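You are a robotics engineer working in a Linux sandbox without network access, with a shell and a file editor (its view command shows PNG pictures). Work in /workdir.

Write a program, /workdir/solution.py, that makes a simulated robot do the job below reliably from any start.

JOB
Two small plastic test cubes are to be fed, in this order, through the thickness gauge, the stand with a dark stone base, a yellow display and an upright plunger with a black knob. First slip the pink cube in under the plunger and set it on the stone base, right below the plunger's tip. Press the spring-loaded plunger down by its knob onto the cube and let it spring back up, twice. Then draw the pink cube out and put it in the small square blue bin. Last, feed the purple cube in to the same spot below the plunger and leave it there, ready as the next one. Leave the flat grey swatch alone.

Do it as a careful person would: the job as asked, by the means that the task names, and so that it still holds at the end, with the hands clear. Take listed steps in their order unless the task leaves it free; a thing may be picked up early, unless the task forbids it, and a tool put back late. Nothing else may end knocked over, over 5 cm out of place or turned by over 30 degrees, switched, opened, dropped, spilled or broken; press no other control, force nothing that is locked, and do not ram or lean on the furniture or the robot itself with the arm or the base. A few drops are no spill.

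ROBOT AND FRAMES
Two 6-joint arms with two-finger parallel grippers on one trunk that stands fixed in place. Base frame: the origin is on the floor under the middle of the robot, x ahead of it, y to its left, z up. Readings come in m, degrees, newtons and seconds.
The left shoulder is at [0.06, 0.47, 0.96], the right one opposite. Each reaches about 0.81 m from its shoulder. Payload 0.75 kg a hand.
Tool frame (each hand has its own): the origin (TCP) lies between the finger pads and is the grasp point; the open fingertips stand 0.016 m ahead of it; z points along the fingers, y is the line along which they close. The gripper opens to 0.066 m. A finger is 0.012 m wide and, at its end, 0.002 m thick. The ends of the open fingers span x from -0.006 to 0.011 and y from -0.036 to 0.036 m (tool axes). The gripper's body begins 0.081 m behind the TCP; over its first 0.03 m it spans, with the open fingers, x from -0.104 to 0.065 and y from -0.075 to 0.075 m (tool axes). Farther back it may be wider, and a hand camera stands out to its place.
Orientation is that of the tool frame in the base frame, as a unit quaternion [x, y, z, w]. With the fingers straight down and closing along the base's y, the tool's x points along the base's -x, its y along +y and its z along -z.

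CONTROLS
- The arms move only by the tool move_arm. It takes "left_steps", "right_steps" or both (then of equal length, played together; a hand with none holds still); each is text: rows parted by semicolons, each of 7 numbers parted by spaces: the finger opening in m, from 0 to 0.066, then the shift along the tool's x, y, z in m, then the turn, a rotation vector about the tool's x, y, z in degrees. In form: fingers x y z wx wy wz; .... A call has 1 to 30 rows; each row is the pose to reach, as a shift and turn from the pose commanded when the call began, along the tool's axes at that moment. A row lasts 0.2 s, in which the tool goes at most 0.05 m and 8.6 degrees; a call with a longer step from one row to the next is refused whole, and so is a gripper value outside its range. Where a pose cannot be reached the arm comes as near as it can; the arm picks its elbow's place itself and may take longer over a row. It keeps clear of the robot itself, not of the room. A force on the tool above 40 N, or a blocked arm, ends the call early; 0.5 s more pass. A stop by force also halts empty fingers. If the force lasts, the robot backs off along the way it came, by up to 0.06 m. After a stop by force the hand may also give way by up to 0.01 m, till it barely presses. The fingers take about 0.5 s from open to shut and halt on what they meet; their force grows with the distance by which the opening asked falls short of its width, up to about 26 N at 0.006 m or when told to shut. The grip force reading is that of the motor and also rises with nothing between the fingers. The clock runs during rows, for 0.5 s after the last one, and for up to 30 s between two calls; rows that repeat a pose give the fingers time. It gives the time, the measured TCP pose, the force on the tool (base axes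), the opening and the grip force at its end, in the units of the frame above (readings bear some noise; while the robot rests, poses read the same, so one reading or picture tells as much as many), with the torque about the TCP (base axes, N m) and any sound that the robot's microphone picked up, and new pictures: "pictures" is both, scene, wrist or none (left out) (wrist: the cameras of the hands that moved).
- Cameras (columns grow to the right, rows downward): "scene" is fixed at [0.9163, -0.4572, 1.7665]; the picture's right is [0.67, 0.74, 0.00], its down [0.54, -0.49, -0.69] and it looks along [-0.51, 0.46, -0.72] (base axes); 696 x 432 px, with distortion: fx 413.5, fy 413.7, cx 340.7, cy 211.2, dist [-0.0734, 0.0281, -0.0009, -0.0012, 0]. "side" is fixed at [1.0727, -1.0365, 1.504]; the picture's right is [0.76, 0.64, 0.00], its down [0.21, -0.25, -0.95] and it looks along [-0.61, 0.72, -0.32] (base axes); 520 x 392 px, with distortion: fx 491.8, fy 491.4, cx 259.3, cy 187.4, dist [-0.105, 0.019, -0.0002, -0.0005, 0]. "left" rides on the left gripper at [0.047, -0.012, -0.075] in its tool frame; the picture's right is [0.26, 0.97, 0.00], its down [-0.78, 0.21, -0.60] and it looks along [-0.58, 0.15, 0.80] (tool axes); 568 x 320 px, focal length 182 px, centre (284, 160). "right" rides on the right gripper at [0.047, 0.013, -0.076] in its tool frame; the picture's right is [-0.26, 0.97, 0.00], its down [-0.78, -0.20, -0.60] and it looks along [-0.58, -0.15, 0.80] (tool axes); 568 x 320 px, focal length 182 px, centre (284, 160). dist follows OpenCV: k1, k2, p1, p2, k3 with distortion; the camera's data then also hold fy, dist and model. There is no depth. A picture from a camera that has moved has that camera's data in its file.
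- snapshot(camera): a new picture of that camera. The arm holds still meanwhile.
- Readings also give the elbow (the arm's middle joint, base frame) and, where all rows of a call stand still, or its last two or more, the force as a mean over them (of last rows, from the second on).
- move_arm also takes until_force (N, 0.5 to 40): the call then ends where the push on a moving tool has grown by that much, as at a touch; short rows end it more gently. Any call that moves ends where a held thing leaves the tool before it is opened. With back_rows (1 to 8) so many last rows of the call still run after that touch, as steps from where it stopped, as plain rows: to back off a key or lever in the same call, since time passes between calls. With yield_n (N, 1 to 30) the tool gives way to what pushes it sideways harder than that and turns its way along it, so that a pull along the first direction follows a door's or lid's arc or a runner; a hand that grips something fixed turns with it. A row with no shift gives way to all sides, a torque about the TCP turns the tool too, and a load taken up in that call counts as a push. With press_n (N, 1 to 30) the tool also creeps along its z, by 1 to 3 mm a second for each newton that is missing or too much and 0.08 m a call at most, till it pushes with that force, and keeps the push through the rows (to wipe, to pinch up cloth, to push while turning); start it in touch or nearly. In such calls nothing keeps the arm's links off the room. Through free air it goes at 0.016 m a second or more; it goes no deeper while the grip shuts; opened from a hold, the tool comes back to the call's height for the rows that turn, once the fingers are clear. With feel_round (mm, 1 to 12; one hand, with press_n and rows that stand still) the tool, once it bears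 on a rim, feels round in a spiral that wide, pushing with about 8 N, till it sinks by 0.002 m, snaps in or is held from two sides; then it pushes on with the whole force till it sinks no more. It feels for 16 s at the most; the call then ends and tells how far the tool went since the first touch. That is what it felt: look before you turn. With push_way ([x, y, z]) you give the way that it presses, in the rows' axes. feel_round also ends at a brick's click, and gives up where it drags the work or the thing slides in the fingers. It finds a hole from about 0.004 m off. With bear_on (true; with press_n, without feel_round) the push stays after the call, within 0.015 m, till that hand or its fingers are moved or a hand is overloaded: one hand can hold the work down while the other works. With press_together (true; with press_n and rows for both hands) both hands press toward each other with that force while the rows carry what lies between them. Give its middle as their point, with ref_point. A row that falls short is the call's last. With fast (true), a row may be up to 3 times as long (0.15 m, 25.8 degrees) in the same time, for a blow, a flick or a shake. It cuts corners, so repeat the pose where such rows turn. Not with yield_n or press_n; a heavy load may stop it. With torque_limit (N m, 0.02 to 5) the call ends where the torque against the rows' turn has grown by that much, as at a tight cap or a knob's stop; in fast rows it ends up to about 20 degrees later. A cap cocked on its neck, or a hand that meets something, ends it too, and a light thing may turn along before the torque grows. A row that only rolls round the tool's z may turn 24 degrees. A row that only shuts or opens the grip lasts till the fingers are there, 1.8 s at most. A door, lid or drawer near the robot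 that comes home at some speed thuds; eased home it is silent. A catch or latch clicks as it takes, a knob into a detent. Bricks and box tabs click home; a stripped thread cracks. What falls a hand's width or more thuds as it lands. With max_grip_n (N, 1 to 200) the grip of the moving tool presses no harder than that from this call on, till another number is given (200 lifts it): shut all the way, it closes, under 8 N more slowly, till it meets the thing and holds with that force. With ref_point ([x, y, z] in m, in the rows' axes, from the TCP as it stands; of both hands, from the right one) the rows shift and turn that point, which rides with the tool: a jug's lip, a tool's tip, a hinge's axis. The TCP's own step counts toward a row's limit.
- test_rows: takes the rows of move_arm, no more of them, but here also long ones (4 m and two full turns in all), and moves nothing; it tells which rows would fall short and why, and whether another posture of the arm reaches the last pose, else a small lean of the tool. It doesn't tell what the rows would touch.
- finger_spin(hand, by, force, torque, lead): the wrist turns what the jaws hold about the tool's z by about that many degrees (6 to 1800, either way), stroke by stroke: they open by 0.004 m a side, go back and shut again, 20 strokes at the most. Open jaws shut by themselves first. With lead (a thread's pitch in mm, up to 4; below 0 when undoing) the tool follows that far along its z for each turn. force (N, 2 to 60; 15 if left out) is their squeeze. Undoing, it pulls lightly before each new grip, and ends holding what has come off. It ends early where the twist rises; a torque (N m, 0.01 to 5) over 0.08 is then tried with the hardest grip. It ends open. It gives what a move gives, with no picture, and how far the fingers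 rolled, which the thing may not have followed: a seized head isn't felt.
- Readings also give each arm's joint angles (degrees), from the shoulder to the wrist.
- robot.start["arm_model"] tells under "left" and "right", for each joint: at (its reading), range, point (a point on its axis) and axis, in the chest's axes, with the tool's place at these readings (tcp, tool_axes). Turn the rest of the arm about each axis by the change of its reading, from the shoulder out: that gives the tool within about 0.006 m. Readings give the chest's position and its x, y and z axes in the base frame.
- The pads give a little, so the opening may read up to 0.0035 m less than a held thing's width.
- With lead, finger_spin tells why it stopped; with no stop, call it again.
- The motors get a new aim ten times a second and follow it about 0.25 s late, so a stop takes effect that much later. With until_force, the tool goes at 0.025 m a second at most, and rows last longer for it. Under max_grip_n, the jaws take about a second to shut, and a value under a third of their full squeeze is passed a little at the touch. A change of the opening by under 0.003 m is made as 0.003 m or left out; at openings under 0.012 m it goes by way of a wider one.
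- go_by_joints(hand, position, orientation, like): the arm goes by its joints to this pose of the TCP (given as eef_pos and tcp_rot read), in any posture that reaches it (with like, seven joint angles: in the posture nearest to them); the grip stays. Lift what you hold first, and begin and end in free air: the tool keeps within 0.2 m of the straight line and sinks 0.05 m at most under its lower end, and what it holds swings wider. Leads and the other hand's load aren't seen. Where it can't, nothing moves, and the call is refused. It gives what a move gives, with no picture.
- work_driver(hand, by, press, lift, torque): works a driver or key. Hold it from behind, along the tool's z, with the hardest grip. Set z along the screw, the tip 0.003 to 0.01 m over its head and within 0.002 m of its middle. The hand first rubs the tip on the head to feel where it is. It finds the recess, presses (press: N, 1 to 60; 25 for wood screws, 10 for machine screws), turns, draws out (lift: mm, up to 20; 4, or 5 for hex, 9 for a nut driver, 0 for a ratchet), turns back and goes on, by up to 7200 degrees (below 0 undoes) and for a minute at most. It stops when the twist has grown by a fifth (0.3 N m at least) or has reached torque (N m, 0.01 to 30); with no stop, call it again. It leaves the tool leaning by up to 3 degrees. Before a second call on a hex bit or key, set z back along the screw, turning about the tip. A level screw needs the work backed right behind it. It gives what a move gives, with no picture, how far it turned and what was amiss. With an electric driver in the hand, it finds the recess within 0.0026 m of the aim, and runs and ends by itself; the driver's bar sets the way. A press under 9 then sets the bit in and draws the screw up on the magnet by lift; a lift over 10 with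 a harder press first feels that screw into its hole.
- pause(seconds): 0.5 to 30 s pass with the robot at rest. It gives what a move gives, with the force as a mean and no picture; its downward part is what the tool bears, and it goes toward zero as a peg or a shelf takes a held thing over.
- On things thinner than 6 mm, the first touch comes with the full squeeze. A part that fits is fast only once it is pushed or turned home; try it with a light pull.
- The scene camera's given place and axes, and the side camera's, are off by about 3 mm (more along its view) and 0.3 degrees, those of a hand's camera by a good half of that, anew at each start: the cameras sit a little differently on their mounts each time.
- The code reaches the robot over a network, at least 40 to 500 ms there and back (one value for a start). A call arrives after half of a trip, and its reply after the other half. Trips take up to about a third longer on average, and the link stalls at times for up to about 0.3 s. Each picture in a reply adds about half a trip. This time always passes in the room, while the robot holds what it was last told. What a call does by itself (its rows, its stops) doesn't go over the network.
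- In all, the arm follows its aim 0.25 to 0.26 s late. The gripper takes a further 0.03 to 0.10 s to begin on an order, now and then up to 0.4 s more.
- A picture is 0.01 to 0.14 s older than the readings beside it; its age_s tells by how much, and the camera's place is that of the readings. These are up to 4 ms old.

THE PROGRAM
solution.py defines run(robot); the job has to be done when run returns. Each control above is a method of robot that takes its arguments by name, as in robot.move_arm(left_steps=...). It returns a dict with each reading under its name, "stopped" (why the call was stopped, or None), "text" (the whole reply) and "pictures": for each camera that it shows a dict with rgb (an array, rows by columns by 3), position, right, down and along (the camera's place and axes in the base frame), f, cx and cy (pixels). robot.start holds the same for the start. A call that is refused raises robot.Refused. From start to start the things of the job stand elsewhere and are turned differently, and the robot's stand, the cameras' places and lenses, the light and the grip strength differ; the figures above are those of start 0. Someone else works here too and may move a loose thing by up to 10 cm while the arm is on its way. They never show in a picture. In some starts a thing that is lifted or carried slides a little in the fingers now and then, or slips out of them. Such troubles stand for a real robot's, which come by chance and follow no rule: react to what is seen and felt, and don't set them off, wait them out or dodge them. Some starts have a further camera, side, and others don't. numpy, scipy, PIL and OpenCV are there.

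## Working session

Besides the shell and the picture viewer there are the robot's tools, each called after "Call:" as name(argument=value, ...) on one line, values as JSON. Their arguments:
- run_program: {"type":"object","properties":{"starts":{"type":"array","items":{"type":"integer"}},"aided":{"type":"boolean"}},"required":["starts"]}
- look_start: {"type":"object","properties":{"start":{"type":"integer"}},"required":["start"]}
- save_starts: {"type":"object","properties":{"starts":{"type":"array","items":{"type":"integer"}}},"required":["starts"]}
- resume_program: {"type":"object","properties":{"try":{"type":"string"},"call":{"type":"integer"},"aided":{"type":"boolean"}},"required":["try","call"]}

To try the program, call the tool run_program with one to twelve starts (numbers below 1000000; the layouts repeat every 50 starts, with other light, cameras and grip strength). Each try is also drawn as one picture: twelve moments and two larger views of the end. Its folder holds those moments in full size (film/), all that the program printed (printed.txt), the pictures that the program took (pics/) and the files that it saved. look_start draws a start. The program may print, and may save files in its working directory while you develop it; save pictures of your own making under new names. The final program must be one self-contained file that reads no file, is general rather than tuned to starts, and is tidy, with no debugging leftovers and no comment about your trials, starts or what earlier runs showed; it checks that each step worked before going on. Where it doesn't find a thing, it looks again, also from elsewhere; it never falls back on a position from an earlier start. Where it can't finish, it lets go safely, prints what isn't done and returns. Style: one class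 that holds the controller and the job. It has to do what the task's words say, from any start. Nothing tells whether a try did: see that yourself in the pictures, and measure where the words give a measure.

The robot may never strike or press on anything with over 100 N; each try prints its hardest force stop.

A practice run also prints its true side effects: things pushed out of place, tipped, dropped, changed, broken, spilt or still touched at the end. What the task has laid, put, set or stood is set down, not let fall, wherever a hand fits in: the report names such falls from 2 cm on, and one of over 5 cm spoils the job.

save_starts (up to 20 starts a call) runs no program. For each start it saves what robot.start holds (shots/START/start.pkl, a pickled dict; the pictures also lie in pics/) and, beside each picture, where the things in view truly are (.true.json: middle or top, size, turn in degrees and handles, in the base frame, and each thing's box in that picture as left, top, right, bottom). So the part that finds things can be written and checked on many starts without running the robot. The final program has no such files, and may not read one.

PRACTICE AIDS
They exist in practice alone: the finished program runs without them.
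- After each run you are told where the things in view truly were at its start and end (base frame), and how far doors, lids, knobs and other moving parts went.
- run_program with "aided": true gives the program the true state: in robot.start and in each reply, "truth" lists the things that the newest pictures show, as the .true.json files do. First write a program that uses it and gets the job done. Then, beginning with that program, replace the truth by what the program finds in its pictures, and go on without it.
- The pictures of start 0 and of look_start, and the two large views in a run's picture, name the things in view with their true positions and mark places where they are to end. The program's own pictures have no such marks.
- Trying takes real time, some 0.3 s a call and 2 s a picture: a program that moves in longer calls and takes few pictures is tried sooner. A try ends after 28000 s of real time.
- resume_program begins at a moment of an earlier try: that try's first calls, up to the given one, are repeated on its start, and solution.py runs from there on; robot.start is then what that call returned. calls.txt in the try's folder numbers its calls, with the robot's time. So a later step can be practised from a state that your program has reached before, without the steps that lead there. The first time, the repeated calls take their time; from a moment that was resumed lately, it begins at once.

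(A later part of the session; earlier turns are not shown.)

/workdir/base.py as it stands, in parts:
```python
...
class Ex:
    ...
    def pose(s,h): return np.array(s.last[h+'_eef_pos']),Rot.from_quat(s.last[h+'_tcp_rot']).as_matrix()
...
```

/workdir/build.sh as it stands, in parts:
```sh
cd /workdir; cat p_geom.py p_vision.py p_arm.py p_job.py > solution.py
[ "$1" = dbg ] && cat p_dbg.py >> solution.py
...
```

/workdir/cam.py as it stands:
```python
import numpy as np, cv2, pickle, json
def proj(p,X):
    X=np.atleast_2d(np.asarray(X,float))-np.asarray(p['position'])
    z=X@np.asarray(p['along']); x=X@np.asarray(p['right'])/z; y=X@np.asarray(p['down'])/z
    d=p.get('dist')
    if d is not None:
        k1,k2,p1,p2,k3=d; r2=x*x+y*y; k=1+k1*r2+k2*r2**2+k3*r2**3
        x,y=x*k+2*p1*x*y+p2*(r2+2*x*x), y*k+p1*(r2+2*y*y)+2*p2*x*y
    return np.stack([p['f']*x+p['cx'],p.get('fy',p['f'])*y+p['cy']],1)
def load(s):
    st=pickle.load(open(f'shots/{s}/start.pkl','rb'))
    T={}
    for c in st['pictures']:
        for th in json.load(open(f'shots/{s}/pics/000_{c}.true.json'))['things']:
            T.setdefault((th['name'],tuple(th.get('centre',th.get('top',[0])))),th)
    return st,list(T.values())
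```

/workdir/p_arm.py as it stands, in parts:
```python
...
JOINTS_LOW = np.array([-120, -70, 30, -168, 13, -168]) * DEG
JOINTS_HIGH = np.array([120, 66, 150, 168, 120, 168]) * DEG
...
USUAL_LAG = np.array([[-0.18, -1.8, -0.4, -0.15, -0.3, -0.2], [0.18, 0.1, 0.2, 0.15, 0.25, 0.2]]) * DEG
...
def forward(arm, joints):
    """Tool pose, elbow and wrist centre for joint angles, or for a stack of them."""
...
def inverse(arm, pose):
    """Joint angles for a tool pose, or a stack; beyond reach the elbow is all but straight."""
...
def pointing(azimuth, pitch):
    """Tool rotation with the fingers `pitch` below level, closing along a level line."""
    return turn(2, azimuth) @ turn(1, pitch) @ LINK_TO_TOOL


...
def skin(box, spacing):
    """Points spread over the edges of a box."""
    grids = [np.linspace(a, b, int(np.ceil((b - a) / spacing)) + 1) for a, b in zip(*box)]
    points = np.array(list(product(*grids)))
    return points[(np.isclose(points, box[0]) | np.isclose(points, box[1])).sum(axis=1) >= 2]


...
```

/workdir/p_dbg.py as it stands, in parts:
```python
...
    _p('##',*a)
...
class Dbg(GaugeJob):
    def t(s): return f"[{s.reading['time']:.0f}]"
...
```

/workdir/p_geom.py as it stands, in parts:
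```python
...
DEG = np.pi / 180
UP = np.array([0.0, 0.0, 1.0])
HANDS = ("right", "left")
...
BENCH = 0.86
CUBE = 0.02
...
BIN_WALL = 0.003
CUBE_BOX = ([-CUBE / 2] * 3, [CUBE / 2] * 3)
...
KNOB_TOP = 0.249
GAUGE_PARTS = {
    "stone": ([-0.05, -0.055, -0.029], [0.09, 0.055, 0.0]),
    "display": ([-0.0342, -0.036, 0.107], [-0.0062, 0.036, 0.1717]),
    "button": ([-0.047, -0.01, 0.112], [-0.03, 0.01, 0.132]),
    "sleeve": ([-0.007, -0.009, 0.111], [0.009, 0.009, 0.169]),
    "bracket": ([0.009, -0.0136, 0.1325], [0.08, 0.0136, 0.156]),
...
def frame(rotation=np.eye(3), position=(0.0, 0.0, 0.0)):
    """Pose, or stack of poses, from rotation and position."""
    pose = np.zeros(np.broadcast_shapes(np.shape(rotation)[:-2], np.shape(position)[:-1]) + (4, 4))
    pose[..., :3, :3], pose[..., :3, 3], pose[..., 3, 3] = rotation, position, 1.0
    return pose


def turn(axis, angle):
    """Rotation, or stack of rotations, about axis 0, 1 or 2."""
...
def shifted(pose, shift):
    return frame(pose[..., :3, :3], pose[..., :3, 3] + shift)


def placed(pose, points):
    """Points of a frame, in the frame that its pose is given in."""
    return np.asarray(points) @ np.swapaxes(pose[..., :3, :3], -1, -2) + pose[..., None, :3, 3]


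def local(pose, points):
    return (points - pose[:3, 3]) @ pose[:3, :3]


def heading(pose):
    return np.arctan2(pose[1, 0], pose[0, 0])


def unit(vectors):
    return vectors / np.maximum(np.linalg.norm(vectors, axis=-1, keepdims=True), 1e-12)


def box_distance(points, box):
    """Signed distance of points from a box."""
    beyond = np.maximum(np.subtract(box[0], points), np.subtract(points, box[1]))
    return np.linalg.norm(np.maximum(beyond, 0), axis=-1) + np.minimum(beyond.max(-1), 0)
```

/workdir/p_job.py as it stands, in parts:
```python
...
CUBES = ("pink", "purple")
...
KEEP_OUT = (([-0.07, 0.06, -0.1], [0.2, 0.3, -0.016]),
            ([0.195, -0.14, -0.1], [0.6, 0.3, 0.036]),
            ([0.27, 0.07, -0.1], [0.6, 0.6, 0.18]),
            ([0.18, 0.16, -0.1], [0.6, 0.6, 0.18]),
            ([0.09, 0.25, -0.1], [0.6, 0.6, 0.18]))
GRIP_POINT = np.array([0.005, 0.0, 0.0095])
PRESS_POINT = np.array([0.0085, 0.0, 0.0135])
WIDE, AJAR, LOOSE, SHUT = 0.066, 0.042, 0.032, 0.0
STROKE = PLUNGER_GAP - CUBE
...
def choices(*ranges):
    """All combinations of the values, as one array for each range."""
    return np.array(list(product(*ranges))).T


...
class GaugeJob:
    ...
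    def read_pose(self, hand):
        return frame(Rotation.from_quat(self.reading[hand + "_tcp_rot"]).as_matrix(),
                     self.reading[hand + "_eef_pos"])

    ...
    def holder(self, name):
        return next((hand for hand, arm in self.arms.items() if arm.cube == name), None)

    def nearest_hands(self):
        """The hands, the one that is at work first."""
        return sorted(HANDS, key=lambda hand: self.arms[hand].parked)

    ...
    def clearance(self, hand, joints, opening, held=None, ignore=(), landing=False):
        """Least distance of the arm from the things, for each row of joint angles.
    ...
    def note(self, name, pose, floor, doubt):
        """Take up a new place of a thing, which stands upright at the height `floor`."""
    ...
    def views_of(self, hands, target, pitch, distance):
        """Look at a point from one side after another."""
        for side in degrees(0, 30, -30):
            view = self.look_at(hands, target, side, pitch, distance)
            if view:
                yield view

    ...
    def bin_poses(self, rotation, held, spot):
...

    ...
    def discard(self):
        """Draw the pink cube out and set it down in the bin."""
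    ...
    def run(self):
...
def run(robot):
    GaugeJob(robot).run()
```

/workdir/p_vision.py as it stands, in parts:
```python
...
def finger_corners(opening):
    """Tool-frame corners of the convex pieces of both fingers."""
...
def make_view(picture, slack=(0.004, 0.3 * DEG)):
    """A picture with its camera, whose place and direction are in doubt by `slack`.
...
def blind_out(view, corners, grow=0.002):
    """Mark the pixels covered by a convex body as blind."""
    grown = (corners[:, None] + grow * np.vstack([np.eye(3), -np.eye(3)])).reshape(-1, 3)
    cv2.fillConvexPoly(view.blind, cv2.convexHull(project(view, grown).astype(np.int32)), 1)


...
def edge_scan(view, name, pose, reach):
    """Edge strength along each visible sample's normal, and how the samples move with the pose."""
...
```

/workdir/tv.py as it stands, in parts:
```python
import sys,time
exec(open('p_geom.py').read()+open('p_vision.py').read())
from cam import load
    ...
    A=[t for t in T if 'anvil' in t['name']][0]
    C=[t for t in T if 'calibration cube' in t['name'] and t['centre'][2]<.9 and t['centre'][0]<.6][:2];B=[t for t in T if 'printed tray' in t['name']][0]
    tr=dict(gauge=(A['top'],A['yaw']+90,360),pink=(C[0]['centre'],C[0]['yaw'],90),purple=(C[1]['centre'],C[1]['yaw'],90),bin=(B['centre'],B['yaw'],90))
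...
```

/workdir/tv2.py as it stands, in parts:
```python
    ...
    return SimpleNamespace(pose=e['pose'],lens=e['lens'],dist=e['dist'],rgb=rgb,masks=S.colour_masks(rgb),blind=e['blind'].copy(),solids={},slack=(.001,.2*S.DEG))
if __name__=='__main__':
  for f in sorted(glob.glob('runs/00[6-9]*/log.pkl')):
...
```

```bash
        binning = name == "pink" and "bin" in self.things and self.bin_way(HANDS, arm.held)
        for _ in range(4):
            way = self.feed_way([hand], arm.held, binning and binning[0])
            if not way:
                raise RuntimeError("there is no way in under the plunger")
            rotation = way[1]
            self.travel(hand, self.feed_poses(rotation, arm.held)[0])
            if self.unmoved(hand, "gauge", 0.008):
                poses = self.feed_poses(rotation, arm.held)
                arm.exit = (poses[3, 2, 3], poses[0])
                self.glide(hand, poses[2])
                if self.unmoved(hand, "gauge", 0.004):
                    break
                self.withdraw(hand)
            arm.snags.append(self.joints(hand))
            self.sight_gauge(hand)
        else:
            raise RuntimeError("the gauge doesn't stay in place")
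        self.settle(hand, self.feed_poses(rotation, arm.held)[3], 0.002)
        self.look(hand)
        rest = self.feed_poses(rotation, arm.held)[4]
        self.settle(hand, shifted(rest, 0.005 * UP), 0.0008)
        self.set_down(hand, rest, AJAR)

    def off_spot(self, name):
        """How far a cube is seen to rest from the spot below the plunger's tip."""
        hands = self.nearest_hands()
        if "gauge" not in self.inspect(hands, name).seen:
            self.sight_gauge(hands[0])
        cube = self.things[name]
        return np.hypot(*local(self.things["gauge"], cube[:3, 3])[:2]) if self.on_stone(cube) else np.inf

    def put_under_plunger(self, name):
        """See to it that a cube rests on the stone, right below the plunger's tip."""
        if self.fed != name or self.holder(name) or self.off_spot(name) > ON_SPOT:
            self.feed(name)
            miss = self.off_spot(name)
            if miss > ON_SPOT:
                raise RuntimeError(f"{TITLES[name]} isn't right below the tip")

    def knob_pose(self, rotation, depth):
        return holding_at(rotation, PRESS_POINT, placed(self.things["gauge"], [[0, 0, KNOB_TOP - depth]])[0])

    def press_way(self, hands):
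        """Hand, and its pose before the knob."""
        turned, pitch = choices(np.arange(-120, 121, 5) * DEG, degrees(17, 20, 24, 28))
        rotations = pointing(heading(self.things["gauge"]) + turned, pitch)
        ways = line_of_approach(self.knob_pose(rotations, 0.0), ((0.06, 0.024), (0, 0.014), (0, -STROKE)))
        costs = 0.2 * np.abs(turned) + 3 * np.abs(pitch - 22 * DEG)
        choice = self.choose(hands, ways, costs, SHUT, ignore=("knob", "plunger"), wanted=0.02, least=0.008)
        if not choice:
            raise RuntimeError("no hand can get at the knob")
        return choice[0], ways[choice[1], 0]

    def knob_is_up(self, hand):
        """Look from before the knob, and then from elsewhere, whether the plunger stands up."""
        cov = variances(0.002, 0.002, 0.002, *degrees(0.1, 0.1, 0.1))
        knob = placed(self.things["gauge"], [[0, 0, KNOB_TOP]])[0]
        views = chain([self.look(hand)], self.views_of([hand], knob, 55 * DEG, 0.18))
        return any(convincing(fit(view, "knob", self.things["gauge"], cov), 0.5, 0.5) for view in views)

    def press(self):
        """Press the plunger down till it stops on the cube, and let it spring back up."""
        self.calibrate(self.press_way(HANDS)[0])
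        hand, far = self.press_way(self.nearest_hands()[:1])
        rotation = far[:3, :3]

        def depth():
            return KNOB_TOP - local(self.things["gauge"], placed(self.tool(hand), [PRESS_POINT]))[0, 2]

        self.travel(hand, far)
        self.set_fingers(hand, SHUT)
        self.arms[hand].exit = (self.knob_pose(rotation, -0.018)[2, 3], far)
        self.settle(hand, self.knob_pose(rotation, -0.014), 0.003)
        self.settle(hand, self.knob_pose(rotation, -0.006), 0.002)
        depths, stalled = [depth()], False
        while not stalled and len(depths) < 32 and depths[-1] < STROKE + 0.01:
            self.push(hand, self.knob_pose(rotation, depths[-1] + 0.006))
            depths.append(depth())
            stalled = len(depths) > 4 and depths[-1] > STROKE - 0.008 and depths[-1] - depths[-5] < 0.0025
        self.presses += stalled
        self.withdraw(hand)
        if not stalled:
            self.arms[hand].snags.append(self.joints(hand))
            self.sight_gauge(hand)
            raise RuntimeError("the plunger didn't come to a stop on the cube")

    def measure(self, count):
        """See to it that the plunger has been pressed onto the pink cube so often and is back up."""
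        if self.presses < count:
            self.put_under_plunger("pink")
            self.press()
        if not self.knob_is_up(self.nearest_hands()[0]):
            raise RuntimeError("the plunger isn't seen to have sprung back")

    # ---- the bin

    def bin_poses(self, rotation, held, spot):
        middle = placed(self.things["bin"], np.atleast_2d(spot)).squeeze() + 0.7 * CUBE * UP
        return line_of_approach(holding_at(rotation, held[:3, 3], middle),
                                ((0.075, 0.055), (0.04, 0.055), (0.006, 0.05), (0.003, 0.022), (0, 0)))

    def bin_way(self, hands, held):
        """Hand, tool rotation and the spot (bin frame) over which the cube is let go, or None."""
        shifts = (-0.019, 0.0, 0.019)
        azimuth, pitch, x, y, lift = choices(np.arange(-130, 131, 10) * DEG, degrees(24, 30, 36, 42, 48, 54, 62, 70),
                                             shifts, shifts, (0.0, 0.007, 0.014, 0.022, 0.032))
        rotations, spots = pointing(azimuth, pitch), np.c_[x, y, BIN_WALL + lift]
        costs = 150 * lift + 300 * (lift - 0.014).clip(0) + 15 * np.hypot(x, y) + 2 * np.abs(pitch - 48 * DEG)
        choice = self.choose(hands, self.bin_poses(rotations, held, spots), costs, LOOSE, held,
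                             ignore=("pink",), wanted=0.008, least=0.004)
        return choice and (choice[0], rotations[choice[1]], spots[choice[1]])

    def discard(self):
        """Draw the pink cube out and set it down in the bin."""
        self.find("bin")
        if "pink" in self.lost and self.pink_in_bin():
            return
        if not self.holder("pink"):
            self.inspect(self.nearest_hands(), "pink")
        hand = self.fetch("pink", self.bin_way)
        arm = self.arms[hand]
        for _ in range(4):
            way = self.bin_way([hand], arm.held)
            if not way:
                raise RuntimeError("there is no way into the bin")
            _, rotation, spot = way
            self.travel(hand, self.bin_poses(rotation, arm.held, spot)[0])
            before = self.things["bin"]
            if self.unmoved(hand, "bin", 0.008):
                break
            if self.things["bin"] is before:
                arm.snags.append(self.joints(hand))
                self.inspect([hand], "bin")
        else:
            raise RuntimeError("the bin doesn't stay in place")
        poses = self.bin_poses(rotation, arm.held, spot)
        arm.exit = (poses[2, 2, 3], poses[0])
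        self.settle(hand, poses[2], 0.004)
        self.settle(hand, poses[3], 0.002)
        rest = resting_pose(rotation, arm.held, placed(self.things["bin"], [spot])[0])
        rest[:2, 3] = poses[4, :2, 3]
        if spot[2] > BIN_WALL:
            self.settle(hand, rest, 0.003)
            self.let_go(hand, BENCH + BIN_WALL, LOOSE)
        else:
            self.set_down(hand, rest, LOOSE)
        self.lost.add("pink")
        if not self.pink_in_bin():
            raise RuntimeError("the pink cube isn't seen in the bin")

    def pink_in_bin(self):
        """Look into the bin for the pink cube."""
        for view in self.views_of(self.nearest_hands(), self.things["bin"][:3, 3], 70 * DEG, 0.2):
            tray, eye = self.things["bin"], view.pose[:3, 3]
            for pixel, _ in blobs(view, "pink"):
                way = ray(view, pixel)
                place = local(tray, eye + way * (tray[2, 3] + CUBE - eye[2]) / way[2])
                if np.abs(place[:2]).max() < BIN_HALF - BIN_WALL:
                    return True
        return False

    # ---- the whole job

    def attempt(self, title, action, tries):
        """Try an action till it works, getting the hands out of tight places first; tells whether it did."""
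        for _ in range(tries):
            try:
                for hand in HANDS:
                    self.withdraw(hand)
                action()
                return True
            except (RuntimeError, self.robot.Refused) as trouble:
                print(f"{title}: {trouble}")
        return False

    def step(self, action, *arguments):
        self.look(self.fixed_cameras[0])
        self.find("gauge")
        action(*arguments)

    def run(self):
        for camera in self.fixed_cameras:
            self.survey(make_view(self.robot.start["pictures"][camera]), close=False)
        steps = [("set the pink cube under the plunger", self.put_under_plunger, "pink"),
                 ("press the plunger once", self.measure, 1),
                 ("press the plunger a second time", self.measure, 2),
                 ("put the pink cube in the bin", self.discard),
                 ("set the purple cube under the plunger", self.put_under_plunger, "purple")]
        while steps and self.attempt(steps[0][0], partial(self.step, *steps[0][1:]), ATTEMPTS):
            print("done:", steps.pop(0)[0])
        for hand in HANDS:
            self.attempt("let go", partial(self.set_aside, hand), 3)
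            self.attempt("take the hand clear", partial(self.park, hand), 3)
        for step in steps:
            print("not done:", step[0])


def run(robot):
    GaugeJob(robot).run()
E
python3 - <<'E'
s=open('/workdir/p_geom.py').read()
s=s.replace("from itertools import product","from functools import partial\nfrom itertools import chain, combinations, product")
open('/workdir/p_geom.py','w').write(s)
s=open('/workdir/p_arm.py').read()
s=s.replace('''def pointing(''','''def paced(arm, path):
    """A joint path resampled into rows of even, moderate speed."""
    moves = np.linalg.norm(np.diff(forward(arm, path)[0][:, :3, 3], axis=0), axis=1)
    turns = np.abs(np.diff(path, axis=0)) / (np.array([3, 3, 4, 8, 5, 8]) * DEG)
    clock = np.r_[0, np.cumsum(np.maximum(moves / 0.025, turns.max(axis=1)) + 1e-6)]
    ticks = np.linspace(0, clock[-1], int(clock[-1]) + 2)[1:]
    return np.stack([np.interp(ticks, clock, joint) for joint in path.T], axis=1)


def pointing(''')
open('/workdir/p_arm.py','w').write(s)
E
cat > p_dbg.py <<'E'


# ---- development only
import pickle, traceback, builtins, time as _time
_LOG=[]; _TXT=[]
def _f(v,k=1000,n=1): return (np.round(np.array(v)*k,n) if n else np.round(np.array(v)*k).astype(int)).tolist()
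def _p(*a): _TXT.append(' '.join(map(str,a)))
def print(*a):
    _p('##',*a)
    if not str(a[0]).startswith('done'): builtins.print(*a)
class Dbg(GaugeJob):
    def t(s): return f"[{s.reading['time']:.0f}]"
    def look(s,camera):
        lost=set(s.lost); t0=_time.process_time()
        v=super().look(camera); seen=v.seen
        o=f"{s.t()} look {camera} ({_time.process_time()-t0:.1f}s) "
        for n in sorted(seen):
            if s.holder(n):
                h=s.arms[camera].held; o+=f"held {_f(h[:3,3])} p{np.degrees(np.arctan2(h[0,0],h[2,0])):.0f} "
            else: o+=f"{n} {_f(s.things[n][:3,3])}/{heading(s.things[n])/DEG:.0f} "
        if s.lost-lost: o+=f"LOST {s.lost-lost} "
        if camera in HANDS: o+=f"err {_f(s.arms[camera].errors[:6],1/DEG)} {_f(s.arms[camera].errors[6:])}"
        _p(o)
        _LOG.append(dict(cam=camera,t=s.reading['time'],rgb=v.rgb.astype('u1'),pose=v.pose.copy(),lens=v.lens,dist=v.dist,blind=v.blind,things=dict(s.things),seen=seen,
            held=(s.arms[camera].cube,s.tool(camera)@s.arms[camera].held) if camera in HANDS and s.arms[camera].held is not None else None,tool=s.tool(camera) if camera in HANDS else None))
        return v
    def travel(s,hand,goal):
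        _p(f"{s.t()} travel {hand} {_f(goal[:3,3],n=0)} az {np.degrees(np.arctan2(goal[1,2],goal[0,2])):.0f} pitch {-np.degrees(np.arcsin(goal[2,2])):.0f} q {_f(inverse(s.arms[hand],goal),1/DEG,0)}")
        super().travel(hand,goal)
    def glide(s,hand,*poses,**k):
        super().glide(hand,*poses,**k)
        _p(f"   glide {_f(poses[-1][:3,3])} miss {_f((s.tool(hand)-poses[-1])[:3,3])} F {s.reading[hand+'_wrist_force']} w {s.reading[hand+'_gripper_width']}")
    def push(s,hand,pose):
        super().push(hand,pose)
        _p(f"   push at {_f(s.tool(hand)[:3,3])} miss {_f((s.tool(hand)-pose)[:3,3])} F {s.reading[hand+'_wrist_force']}")
    def send(s,hand,*a,**k):
        try: super().send(hand,*a,**k)
        finally:
            if s.reading.get('stopped') or 'sound' in s.reading.get('text',''): _p('   TEXT',s.reading['text'][:400].replace('\n',' | '))
    def off_spot(s,name):
        m=super().off_spot(name); _p(f"## off_spot {name} {m*1000:.1f}",_f(local(s.things['gauge'],s.things[name][:3,3]))); return m
    def bin_way(s,hands,held):
        t0=_time.process_time(); w=super().bin_way(hands,held); _p(f"   bin_way {hands} {w and (w[0],_f(w[2]))} {_time.process_time()-t0:.1f}s"); return w
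    def set_aside(s,hand):
        if s.arms[hand].cube: _p('## set aside',hand)
        super().set_aside(hand)
def run(robot):
    try: Dbg(robot).run()
    except Exception: print(traceback.format_exc())
    finally: pickle.dump(_LOG,open('log.pkl','wb')); open('dbg.txt','w').write('\n'.join(_TXT)+'\n')
E
sh build.sh dbg; python3 --version
```

```text
Python 3.13.15
```

```bash
cd /workdir && cat > fake.py <<'E'
import sys,time,traceback,numpy as np
from types import SimpleNamespace
src=''.join(open(f).read() for f in ('p_geom.py','p_vision.py','p_arm.py','p_job.py'))
exec(compile(src,'joined','exec')); open('joined','w').write(src)
from cam import load
USUAL_LAG[:]=0
class Ref(Exception): pass
def truth(s):
    st,T=load(s)
    A=[t for t in T if 'anvil' in t['name']][0]
    C=[t for t in T if 'calibration cube' in t['name'] and t['centre'][2]<.9 and t['centre'][0]<.6][:2];B=[t for t in T if 'printed tray' in t['name']][0]
    f=lambda p,z,y: frame(turn(2,y*DEG),[p[0],p[1],z])
    return st,dict(gauge=f(A['top'],.891,A['yaw']+90)@frame(turn(1,-1.3*DEG)),pink=f(C[0]['centre'],.87,C[0]['yaw']),purple=f(C[1]['centre'],.87,C[1]['yaw']),bin=f(B['centre'],.86,B['yaw']))
class Fake(GaugeJob):
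    def __init__(s,n,mode,seed=0):
        st,s.T=truth(n); s.rng=np.random.default_rng(n*100+seed); s.mode=mode; s.out=[]; s.rows=0; s.looks=0; s.grip={}; s.minroom=1; s.moved=False; s.slips=0; s.notes=[]; s.minq=180
        def gbj(hand,position,orientation,like):
            s.reading=dict(s.reading); s.reading[hand+'_eef_pos']=position; s.reading[hand+'_tcp_rot']=orientation; return s.reading
        super().__init__(SimpleNamespace(start=st,Refused=Ref,go_by_joints=gbj)); s.reading=dict(st)
    def free(s,name,p):
        g=s.T['gauge']; r=.06 if name=='bin' else .02; q=np.r_[p[:2],.87]
        if q[0]<.325+r or box_distance(local(g,q),GAUGE_PARTS['stone'])<r+.005: return False
        if any(box_distance(local(g,q),b)<r for b in KEEP_OUT): return False
        if max(np.hypot(*(q-a.shoulder)[:2]) for a in s.arms.values())>.98 or min(np.hypot(*(q-a.shoulder)[:2]) for a in s.arms.values())>.78: return False
        return all(np.hypot(*(s.T[o][:2,3]-p[:2]))>r+(.06 if o=='bin' else .018) for o in ('pink','purple','bin') if o!=name)
    def shove(s,name,centre,lo,hi):
        for _ in range(200):
            a=s.rng.uniform(0,7); p=centre+s.rng.uniform(lo,hi)*np.array([np.cos(a),np.sin(a),0]); p[2]=.86 if name=='bin' else .87
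            if s.free(name,p): s.T[name]=frame(turn(2,s.rng.uniform(0,7)),p); return
    def send(s,hand,aims,rest=1):
        arm=s.arms[hand]; aims=np.array(list(aims) or [arm.aim]); s.rows+=len(aims)+rest+3
        s.minq=min(s.minq,aims[:,2].min()/DEG)
        q=aims[-1]; pose=forward(arm,q)[0]; s.reading['stopped']=None
        keep=s.things; s.things=dict(s.T); fp=s.first_places; s.first_places={'gauge':s.T['gauge']}
        ign=('knob','plunger','pink','purple') if arm.exit else ()
        room=s.clearance(hand,aims,s.reading[hand+'_gripper_width'],arm.held,ign,True).min() if not(arm.exit and arm.cube and len(aims)==1) else 1
        s.things=keep; s.first_places=fp
        if room<s.minroom: s.minroom=room; s.where=sys._getframe(2).f_code.co_name+'/'+sys._getframe(3).f_code.co_name
        g=s.T['gauge']; tip=local(g,placed(pose,[PRESS_POINT]))[0]
        if np.hypot(*tip[:2])<.012 and .15<tip[2]<KNOB_TOP-STROKE: pose=shifted(pose,(KNOB_TOP-STROKE-tip[2])*UP)
        if hand in s.grip:
            n,h=s.grip[hand]; c=pose@h; low=placed(c,skin(CUBE_BOX,CUBE))[:,2].min()
            fl=.891 if box_distance(local(g,c[:3,3])*[1,1,0],GAUGE_PARTS['stone'])<=0 else .863 if np.abs(local(s.T['bin'],c[:3,3])[:2]).max()<.04 else .86
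            if low<fl: pose=shifted(pose,(fl-low)*UP); c=pose@h
            s.T[n]=c
            if arm.opening>0:
                if low-fl>.012: s.notes.append(f'fall{(low-fl)*1000:.0f}')
                lean=c[:3,2]*[1,1,0]; s.T[n]=frame(turn(2,np.arctan2(pose[1,2],pose[0,2])),np.r_[c[:2,3],fl+.01]-.2*lean*.05); del s.grip[hand]
            elif s.mode=='slip' and len(aims)>3 and s.slips<2 and s.rng.random()<.15:
                s.slips+=1; del s.grip[hand]; s.notes.append('slip')
                if fl==.86: s.shove(n,c[:3,3].copy(),0,.04)
                if s.T[n] is c: s.T[n]=frame(turn(2,s.rng.uniform(0,7)),np.r_[c[:2,3],fl+.01])
        elif arm.opening==0 and s.reading[hand+'_gripper_width']>.02:
            for n in CUBES:
                if np.linalg.norm(local(pose,s.T[n][:3,3])-GRIP_POINT)<.008: s.grip[hand]=(n,np.linalg.inv(pose)@s.T[n])
        s.reading[hand+'_gripper_width']=.019 if hand in s.grip else arm.opening
        s.reading[hand+'_eef_pos']=pose[:3,3]; s.reading[hand+'_tcp_rot']=Rotation.from_matrix(pose[:3,:3]).as_quat()
        arm.command,arm.aim=pose,q
        if s.mode in('pink','purple','bin') and not s.moved and np.linalg.norm(pose[:3,3]-s.T[s.mode][:3,3])<.13:
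            s.moved=True; s.shove(s.mode,s.T[s.mode][:3,3].copy(),.04,.1)
        if arm.cube and hand not in s.grip:
            name,arm.cube,arm.held=arm.cube,None,None; s.note(name,s.tool(hand),BENCH,.02); s.lost.add(name); raise RuntimeError('slipped')
    def survey(s,view,close): 
        for n,p in s.T.items(): s.upd(n)
        return set(s.T)
    def upd(s,n): s.things[n]=s.T[n].copy(); s.first_places.setdefault(n,s.things[n]); s.lost.discard(n)
    def look(s,cam):
        s.looks+=1; seen=set()
        if cam not in HANDS:
            for n in s.T:
                if not s.holder(n) and s.rng.random()<.6 and np.abs(local(s.T['bin'],s.T[n][:3,3])[:2]).max()>.04 or n=='bin' and s.rng.random()<.6: s.upd(n)
            return None
        arm=s.arms[cam]; v=s.__dict__.setdefault('v'+cam,None) or make_view(s.robot.start['pictures'][cam]); s.__dict__['v'+cam]=v
        tool=s.tool(cam); v.pose=tool@arm.camera; v.blind[:]=0
        if arm.cube: blind_out(v,placed(tool@arm.held,skin(CUBE_BOX,CUBE))); seen.add(arm.cube); arm.held=s.grip[cam][1]
        for piece in finger_corners(s.reading[cam+'_gripper_width']): blind_out(v,placed(tool,piece))
        for n in s.T:
            if s.holder(n): continue
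            v.solids={o:p for o,p in s.T.items() if not s.holder(o)} if n!='gauge' else {}
            sc=edge_scan(v,n,s.T[n],2); same=n not in s.lost and np.linalg.norm((s.T[n]-s.things[n])[:3,3])<.006
            if sc and sc.share>(.15 if n=='gauge' else .35 if same else .55) and (same or unit(v.pose[:3,3]-s.T[n][:3,3])[2]>.17): s.upd(n); seen.add(n)
            elif n!='gauge' and not same and n not in s.lost:
                sc=edge_scan(v,n,s.things[n],2)
                if sc and sc.share>.6: s.lost.add(n)
        v.seen=seen; return v
    def knob_is_up(s,hand): return True
    def pink_in_bin(s):
        next(s.views_of(s.nearest_hands(),s.things['bin'][:3,3],70*DEG,.2))
        return np.abs(local(s.T['bin'],s.T['pink'][:3,3])[:2]).max()<.035
    def set_aside(s,hand):
        if s.arms[hand].cube: s.notes.append('aside')
        super().set_aside(hand)
    def pick(s,hand,name,steep):
        s.notes.append(hand[0].upper()+name[1]+'!'*steep); super().pick(hand,name,steep)
if __name__=='__main__':
    mode=sys.argv[1]; ns=eval(sys.argv[2]); real=print
    for n in ns:
        out=[]; print=lambda *a: out.append(' '.join(map(str,a)))
        j=Fake(n,mode,int(sys.argv[3]) if len(sys.argv)>3 else 0); t=time.process_time()
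        try: j.run()
        except Exception: out.append('not '+traceback.format_exc())
        bad=[o for o in out if not o.startswith('done') and not o.startswith('not done')]
        ok=not any(o.startswith('not') for o in out)
        real(n,'ok ' if ok else 'FAIL',f'{j.rows*.2:.0f}s L{j.looks} cpu{time.process_time()-t:.0f} room{j.minroom*1000:.0f}'+(f'({j.where})' if j.minroom<.003 else '')+f' el{j.minq:.0f}',' '.join(j.notes),'|',sorted(set(b.split(': ',1)[-1] if not b.startswith('not') else b for b in bad)) or '',flush=True)
E
timeout 500 python3 fake.py none "range(0,8)"
```

```text
0 ok  162s L30 cpu5 room2(let_go/set_down) el63 Ri Ri Ru | 
1 ok  165s L30 cpu3 room2(glide/settle) el26 Ri Ri fall32 Ru | 
2 ok  167s L30 cpu6 room3 el50 Ri Ri Ru | 
3 ok  178s L33 cpu5 room3(let_go/set_down) el62 Li Ri Ru | 
4 FAIL 674s L107 cpu48 room11 el60 Li Li! aside Li! aside Li! aside Li! aside Li! aside Li! aside Li! aside Li! aside Li! aside Li! aside Li! aside Li! aside Li! aside Li! aside Li! aside Li! aside Li! aside Li! aside Li! aside Li! aside Li! aside Li! aside Li! aside Li! aside Li! aside Li! aside Li! aside Li! aside | ['no hand can take the pink cube where it has to go']
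5 ok  164s L30 cpu3 room7 el32 Ri Ri fall32 Ru | 
6 ok  181s L33 cpu5 room3(let_go/set_down) el56 Li Ri Ru | 
7 ok  169s L30 cpu5 room4 el40 Li Li fall32 Lu | 
```

```bash
cd /workdir && cat > binx.py <<'E'
from fake import *
import fake
for n in eval(sys.argv[1]):
    j=Fake(n,'none'); j.survey(None,0)
    held=frame(pointing(0,22*DEG).T,GRIP_POINT)
    for hand in HANDS:
        arm=j.arms[hand]; b=j.things['bin'][:3,3]; rad=np.arctan2(*(b-arm.shoulder)[1::-1])
        print(n,hand,'dist %.3f'%np.hypot(*(b-arm.shoulder)[:2]),'yaw rel %.0f'%((heading(j.things['bin'])-rad)/DEG%90))
        for pitch in (14,18,22,26,30,35,40,46,52):
            o=f'  p{pitch}:'
            for lift in (0,.007,.014,.022,.032,.042):
                sh=np.arange(-.024,.025,.008)
                az,x,y=choices(rad+np.arange(-30,31,5)*DEG,sh,sh)
                ways=j.bin_poses(pointing(az,np.full(len(az),pitch*DEG)),held,np.c_[x,y,np.full(len(x),BIN_WALL+lift)])
                q=inverse(arm,ways); ok=((q>JOINTS_LOW)&(q<JOINTS_HIGH)).all(axis=(1,2))
                if not ok.any(): o+='      -    '; continue
                r=j.clearance(hand,q[ok,-1],LOOSE,held,('pink',),True); k=r.argmax()
                r2=j.clearance(hand,q[ok][k],LOOSE,held,('pink',),True).min()
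                o+=f' {r[k]*1000:3.0f}/{r2*1000:3.0f} e{q[ok][k,-1,2]/DEG:.0f}'
            if 'e' in o: print(o)
E
python3 binx.py "[4,1,47]"
```

```text
4 right dist 0.791 yaw rel 16
  p14: -20/-20 e45 -13/-13 e45  -6/ -6 e42   2/  2 e40   3/  3 e44  10/ 10 e34
  p18: -13/-13 e43  -6/ -6 e44   1/  1 e45   2/  2 e37   3/  3 e39  12/ 12 e32
  p22:  -6/ -6 e39   1/  1 e39   2/  2 e35   2/  2 e35   5/  5 e32  15/ 15 e31
  p26:   1/  0 e36   2/  0 e36   2/  0 e33   2/  2 e33   4/  4 e31  11/ 11 e31
  p30:   2/ -0 e32   2/ -0 e32   2/ -0 e31   2/  2 e31   2/  2 e32   6/  6 e33
  p35:  -1/ -1 e33  -1/ -1 e32  -1/ -1 e31      -          -          -    
4 left dist 0.711 yaw rel 3
  p14: -20/-20 e78 -13/-13 e56  -6/ -6 e57  -0/ -3 e61  -0/ -4 e61   3/-10 e61
  p18: -13/-30 e57  -6/ -7 e63  -1/ -2 e62  -1/ -2 e62   1/ -4 e62   4/ -4 e59
  p22:  -6/ -7 e48  -1/ -3 e60  -1/ -3 e60  -1/ -3 e60   1/ -3 e59   6/ -7 e63
  p26:  -0/ -7 e57  -0/ -7 e57  -0/ -5 e57  -0/ -5 e57   5/ -6 e57   8/-10 e70
  p30:  -1/ -1 e55  -0/ -2 e55   0/ -6 e65   3/ -5 e54   7/ -8 e61   9/ -7 e64
  p35:  -0/ -5 e49   0/ -7 e53   1/ -4 e48   4/ -8 e52   9/-10 e52  10/ -6 e51
  p40:   1/ -5 e53   1/ -8 e52   3/ -4 e35   5/ -9 e46   8/ -4 e45  10/ -3 e48
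  p46:   1/ -5 e43   1/ -2 e43   1/ -8 e42   3/ -6 e39   8/ -5 e40  11/ -4 e44
  p52:  -1/ -5 e37  -1/ -7 e36  -1/ -8 e42   2/ -8 e38   3/ -7 e39   9/ -6 e41
1 right dist 0.769 yaw rel 43
  p14: -20/-20 e49 -13/-13 e59  -6/ -6 e44   2/  2 e42   2/  2 e42  10/ -6 e44
  p18: -13/-13 e56  -6/ -6 e48   1/  1 e50   2/  2 e39   4/  1 e37  12/ 12 e39
  p22:  -6/ -6 e45   1/ -1 e40   2/ -3 e50   2/ -3 e50   5/  0 e31  15/ 15 e34
  p26:   1/ -1 e35   1/  1 e47   2/ -3 e47   2/ -4 e46   7/ -2 e33  15/ -2 e32
  p30:   2/  2 e42   2/ -6 e42   2/ -6 e41   2/ -4 e33   7/  7 e34  16/ 16 e34
  p35:   2/ -3 e33   2/  1 e36   2/  2 e35   2/  2 e36   7/  7 e33  10/ 10 e35
  p40:   0/ -1 e36   1/ -1 e35   1/  1 e35   1/  1 e34  -1/ -1 e37   8/  8 e35
1 left dist 0.740 yaw rel 30
  p14: -20/-20 e66 -13/-16 e66  -6/-26 e45  -3/-31 e42  -4/-36 e42  -6/-23 e61
  p18: -13/-13 e54  -6/-34 e39  -4/-34 e39  -8/-38 e39  -8/-25 e59  -4/-12 e70
  p22:  -6/-34 e40  -7/-10 e44  -2/ -6 e42  -3/ -6 e42  -3/ -6 e41  -4/ -6 e41
  p26:  -2/ -7 e37  -2/ -6 e37  -2/ -6 e37  -2/ -6 e36  -2/ -5 e36  -2/ -5 e35
  p30:  -3/ -6 e40  -3/ -6 e39  -3/ -7 e39  -2/ -7 e38  -3/ -6 e67  -0/ -9 e66
  p35:  -4/ -5 e33  -2/ -5 e39  -2/ -5 e38  -3/ -5 e37  -1/-10 e62   2/ -7 e61
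  p40:  -3/ -6 e36  -3/ -5 e37  -4/ -7 e34  -3/ -8 e56  -1/ -5 e56  -0/-12 e51
  p46:  -4/ -9 e33  -5/ -8 e39  -5/ -8 e45  -4/ -8 e44  -1/-10 e46   1/ -7 e45
  p52:  -6/ -9 e38  -6/ -8 e37  -6/ -9 e36 -14/-14 e35      -          -    
47 right dist 0.852 yaw rel 42
47 left dist 0.690 yaw rel 26
  p14: -20/-20 e79 -13/-13 e82  -6/ -7 e77   1/ -6 e74   1/-10 e87   3/ -6 e74
  p18: -13/-13 e68  -6/ -6 e68   1/ -6 e72   1/ -5 e86   1/ -3 e78   4/ -5 e68
  p22:  -6/-11 e73   1/ -6 e70   1/ -6 e70   1/ -6 e70   2/ -6 e73   5/-10 e73
  p26:   1/ -7 e68   1/ -7 e68   1/ -9 e82   1/ -9 e82   4/-10 e71   7/-10 e70
  p30:   1/ -8 e65   1/ -4 e80   1/ -4 e80   2/ -8 e64   7/-10 e67   9/ -8 e70
  p35:   0/ -8 e69   1/ -7 e76   1/ -8 e64   2/ -8 e63   6/-10 e67  10/ -1 e63
  p40:   1/ -9 e64   1/-10 e64   2/ -6 e58   2/-10 e63   7/ -4 e59  17/ -4 e59
  p46:   1/ -6 e61   2/ -5 e52   1/ -4 e52   6/ -4 e51  12/-10 e52  21/ -4 e47
  p52:   1/ -6 e58   1/ -2 e53   3/-10 e37   7/ -4 e36  11/ -3 e39  16/ -9 e43
```

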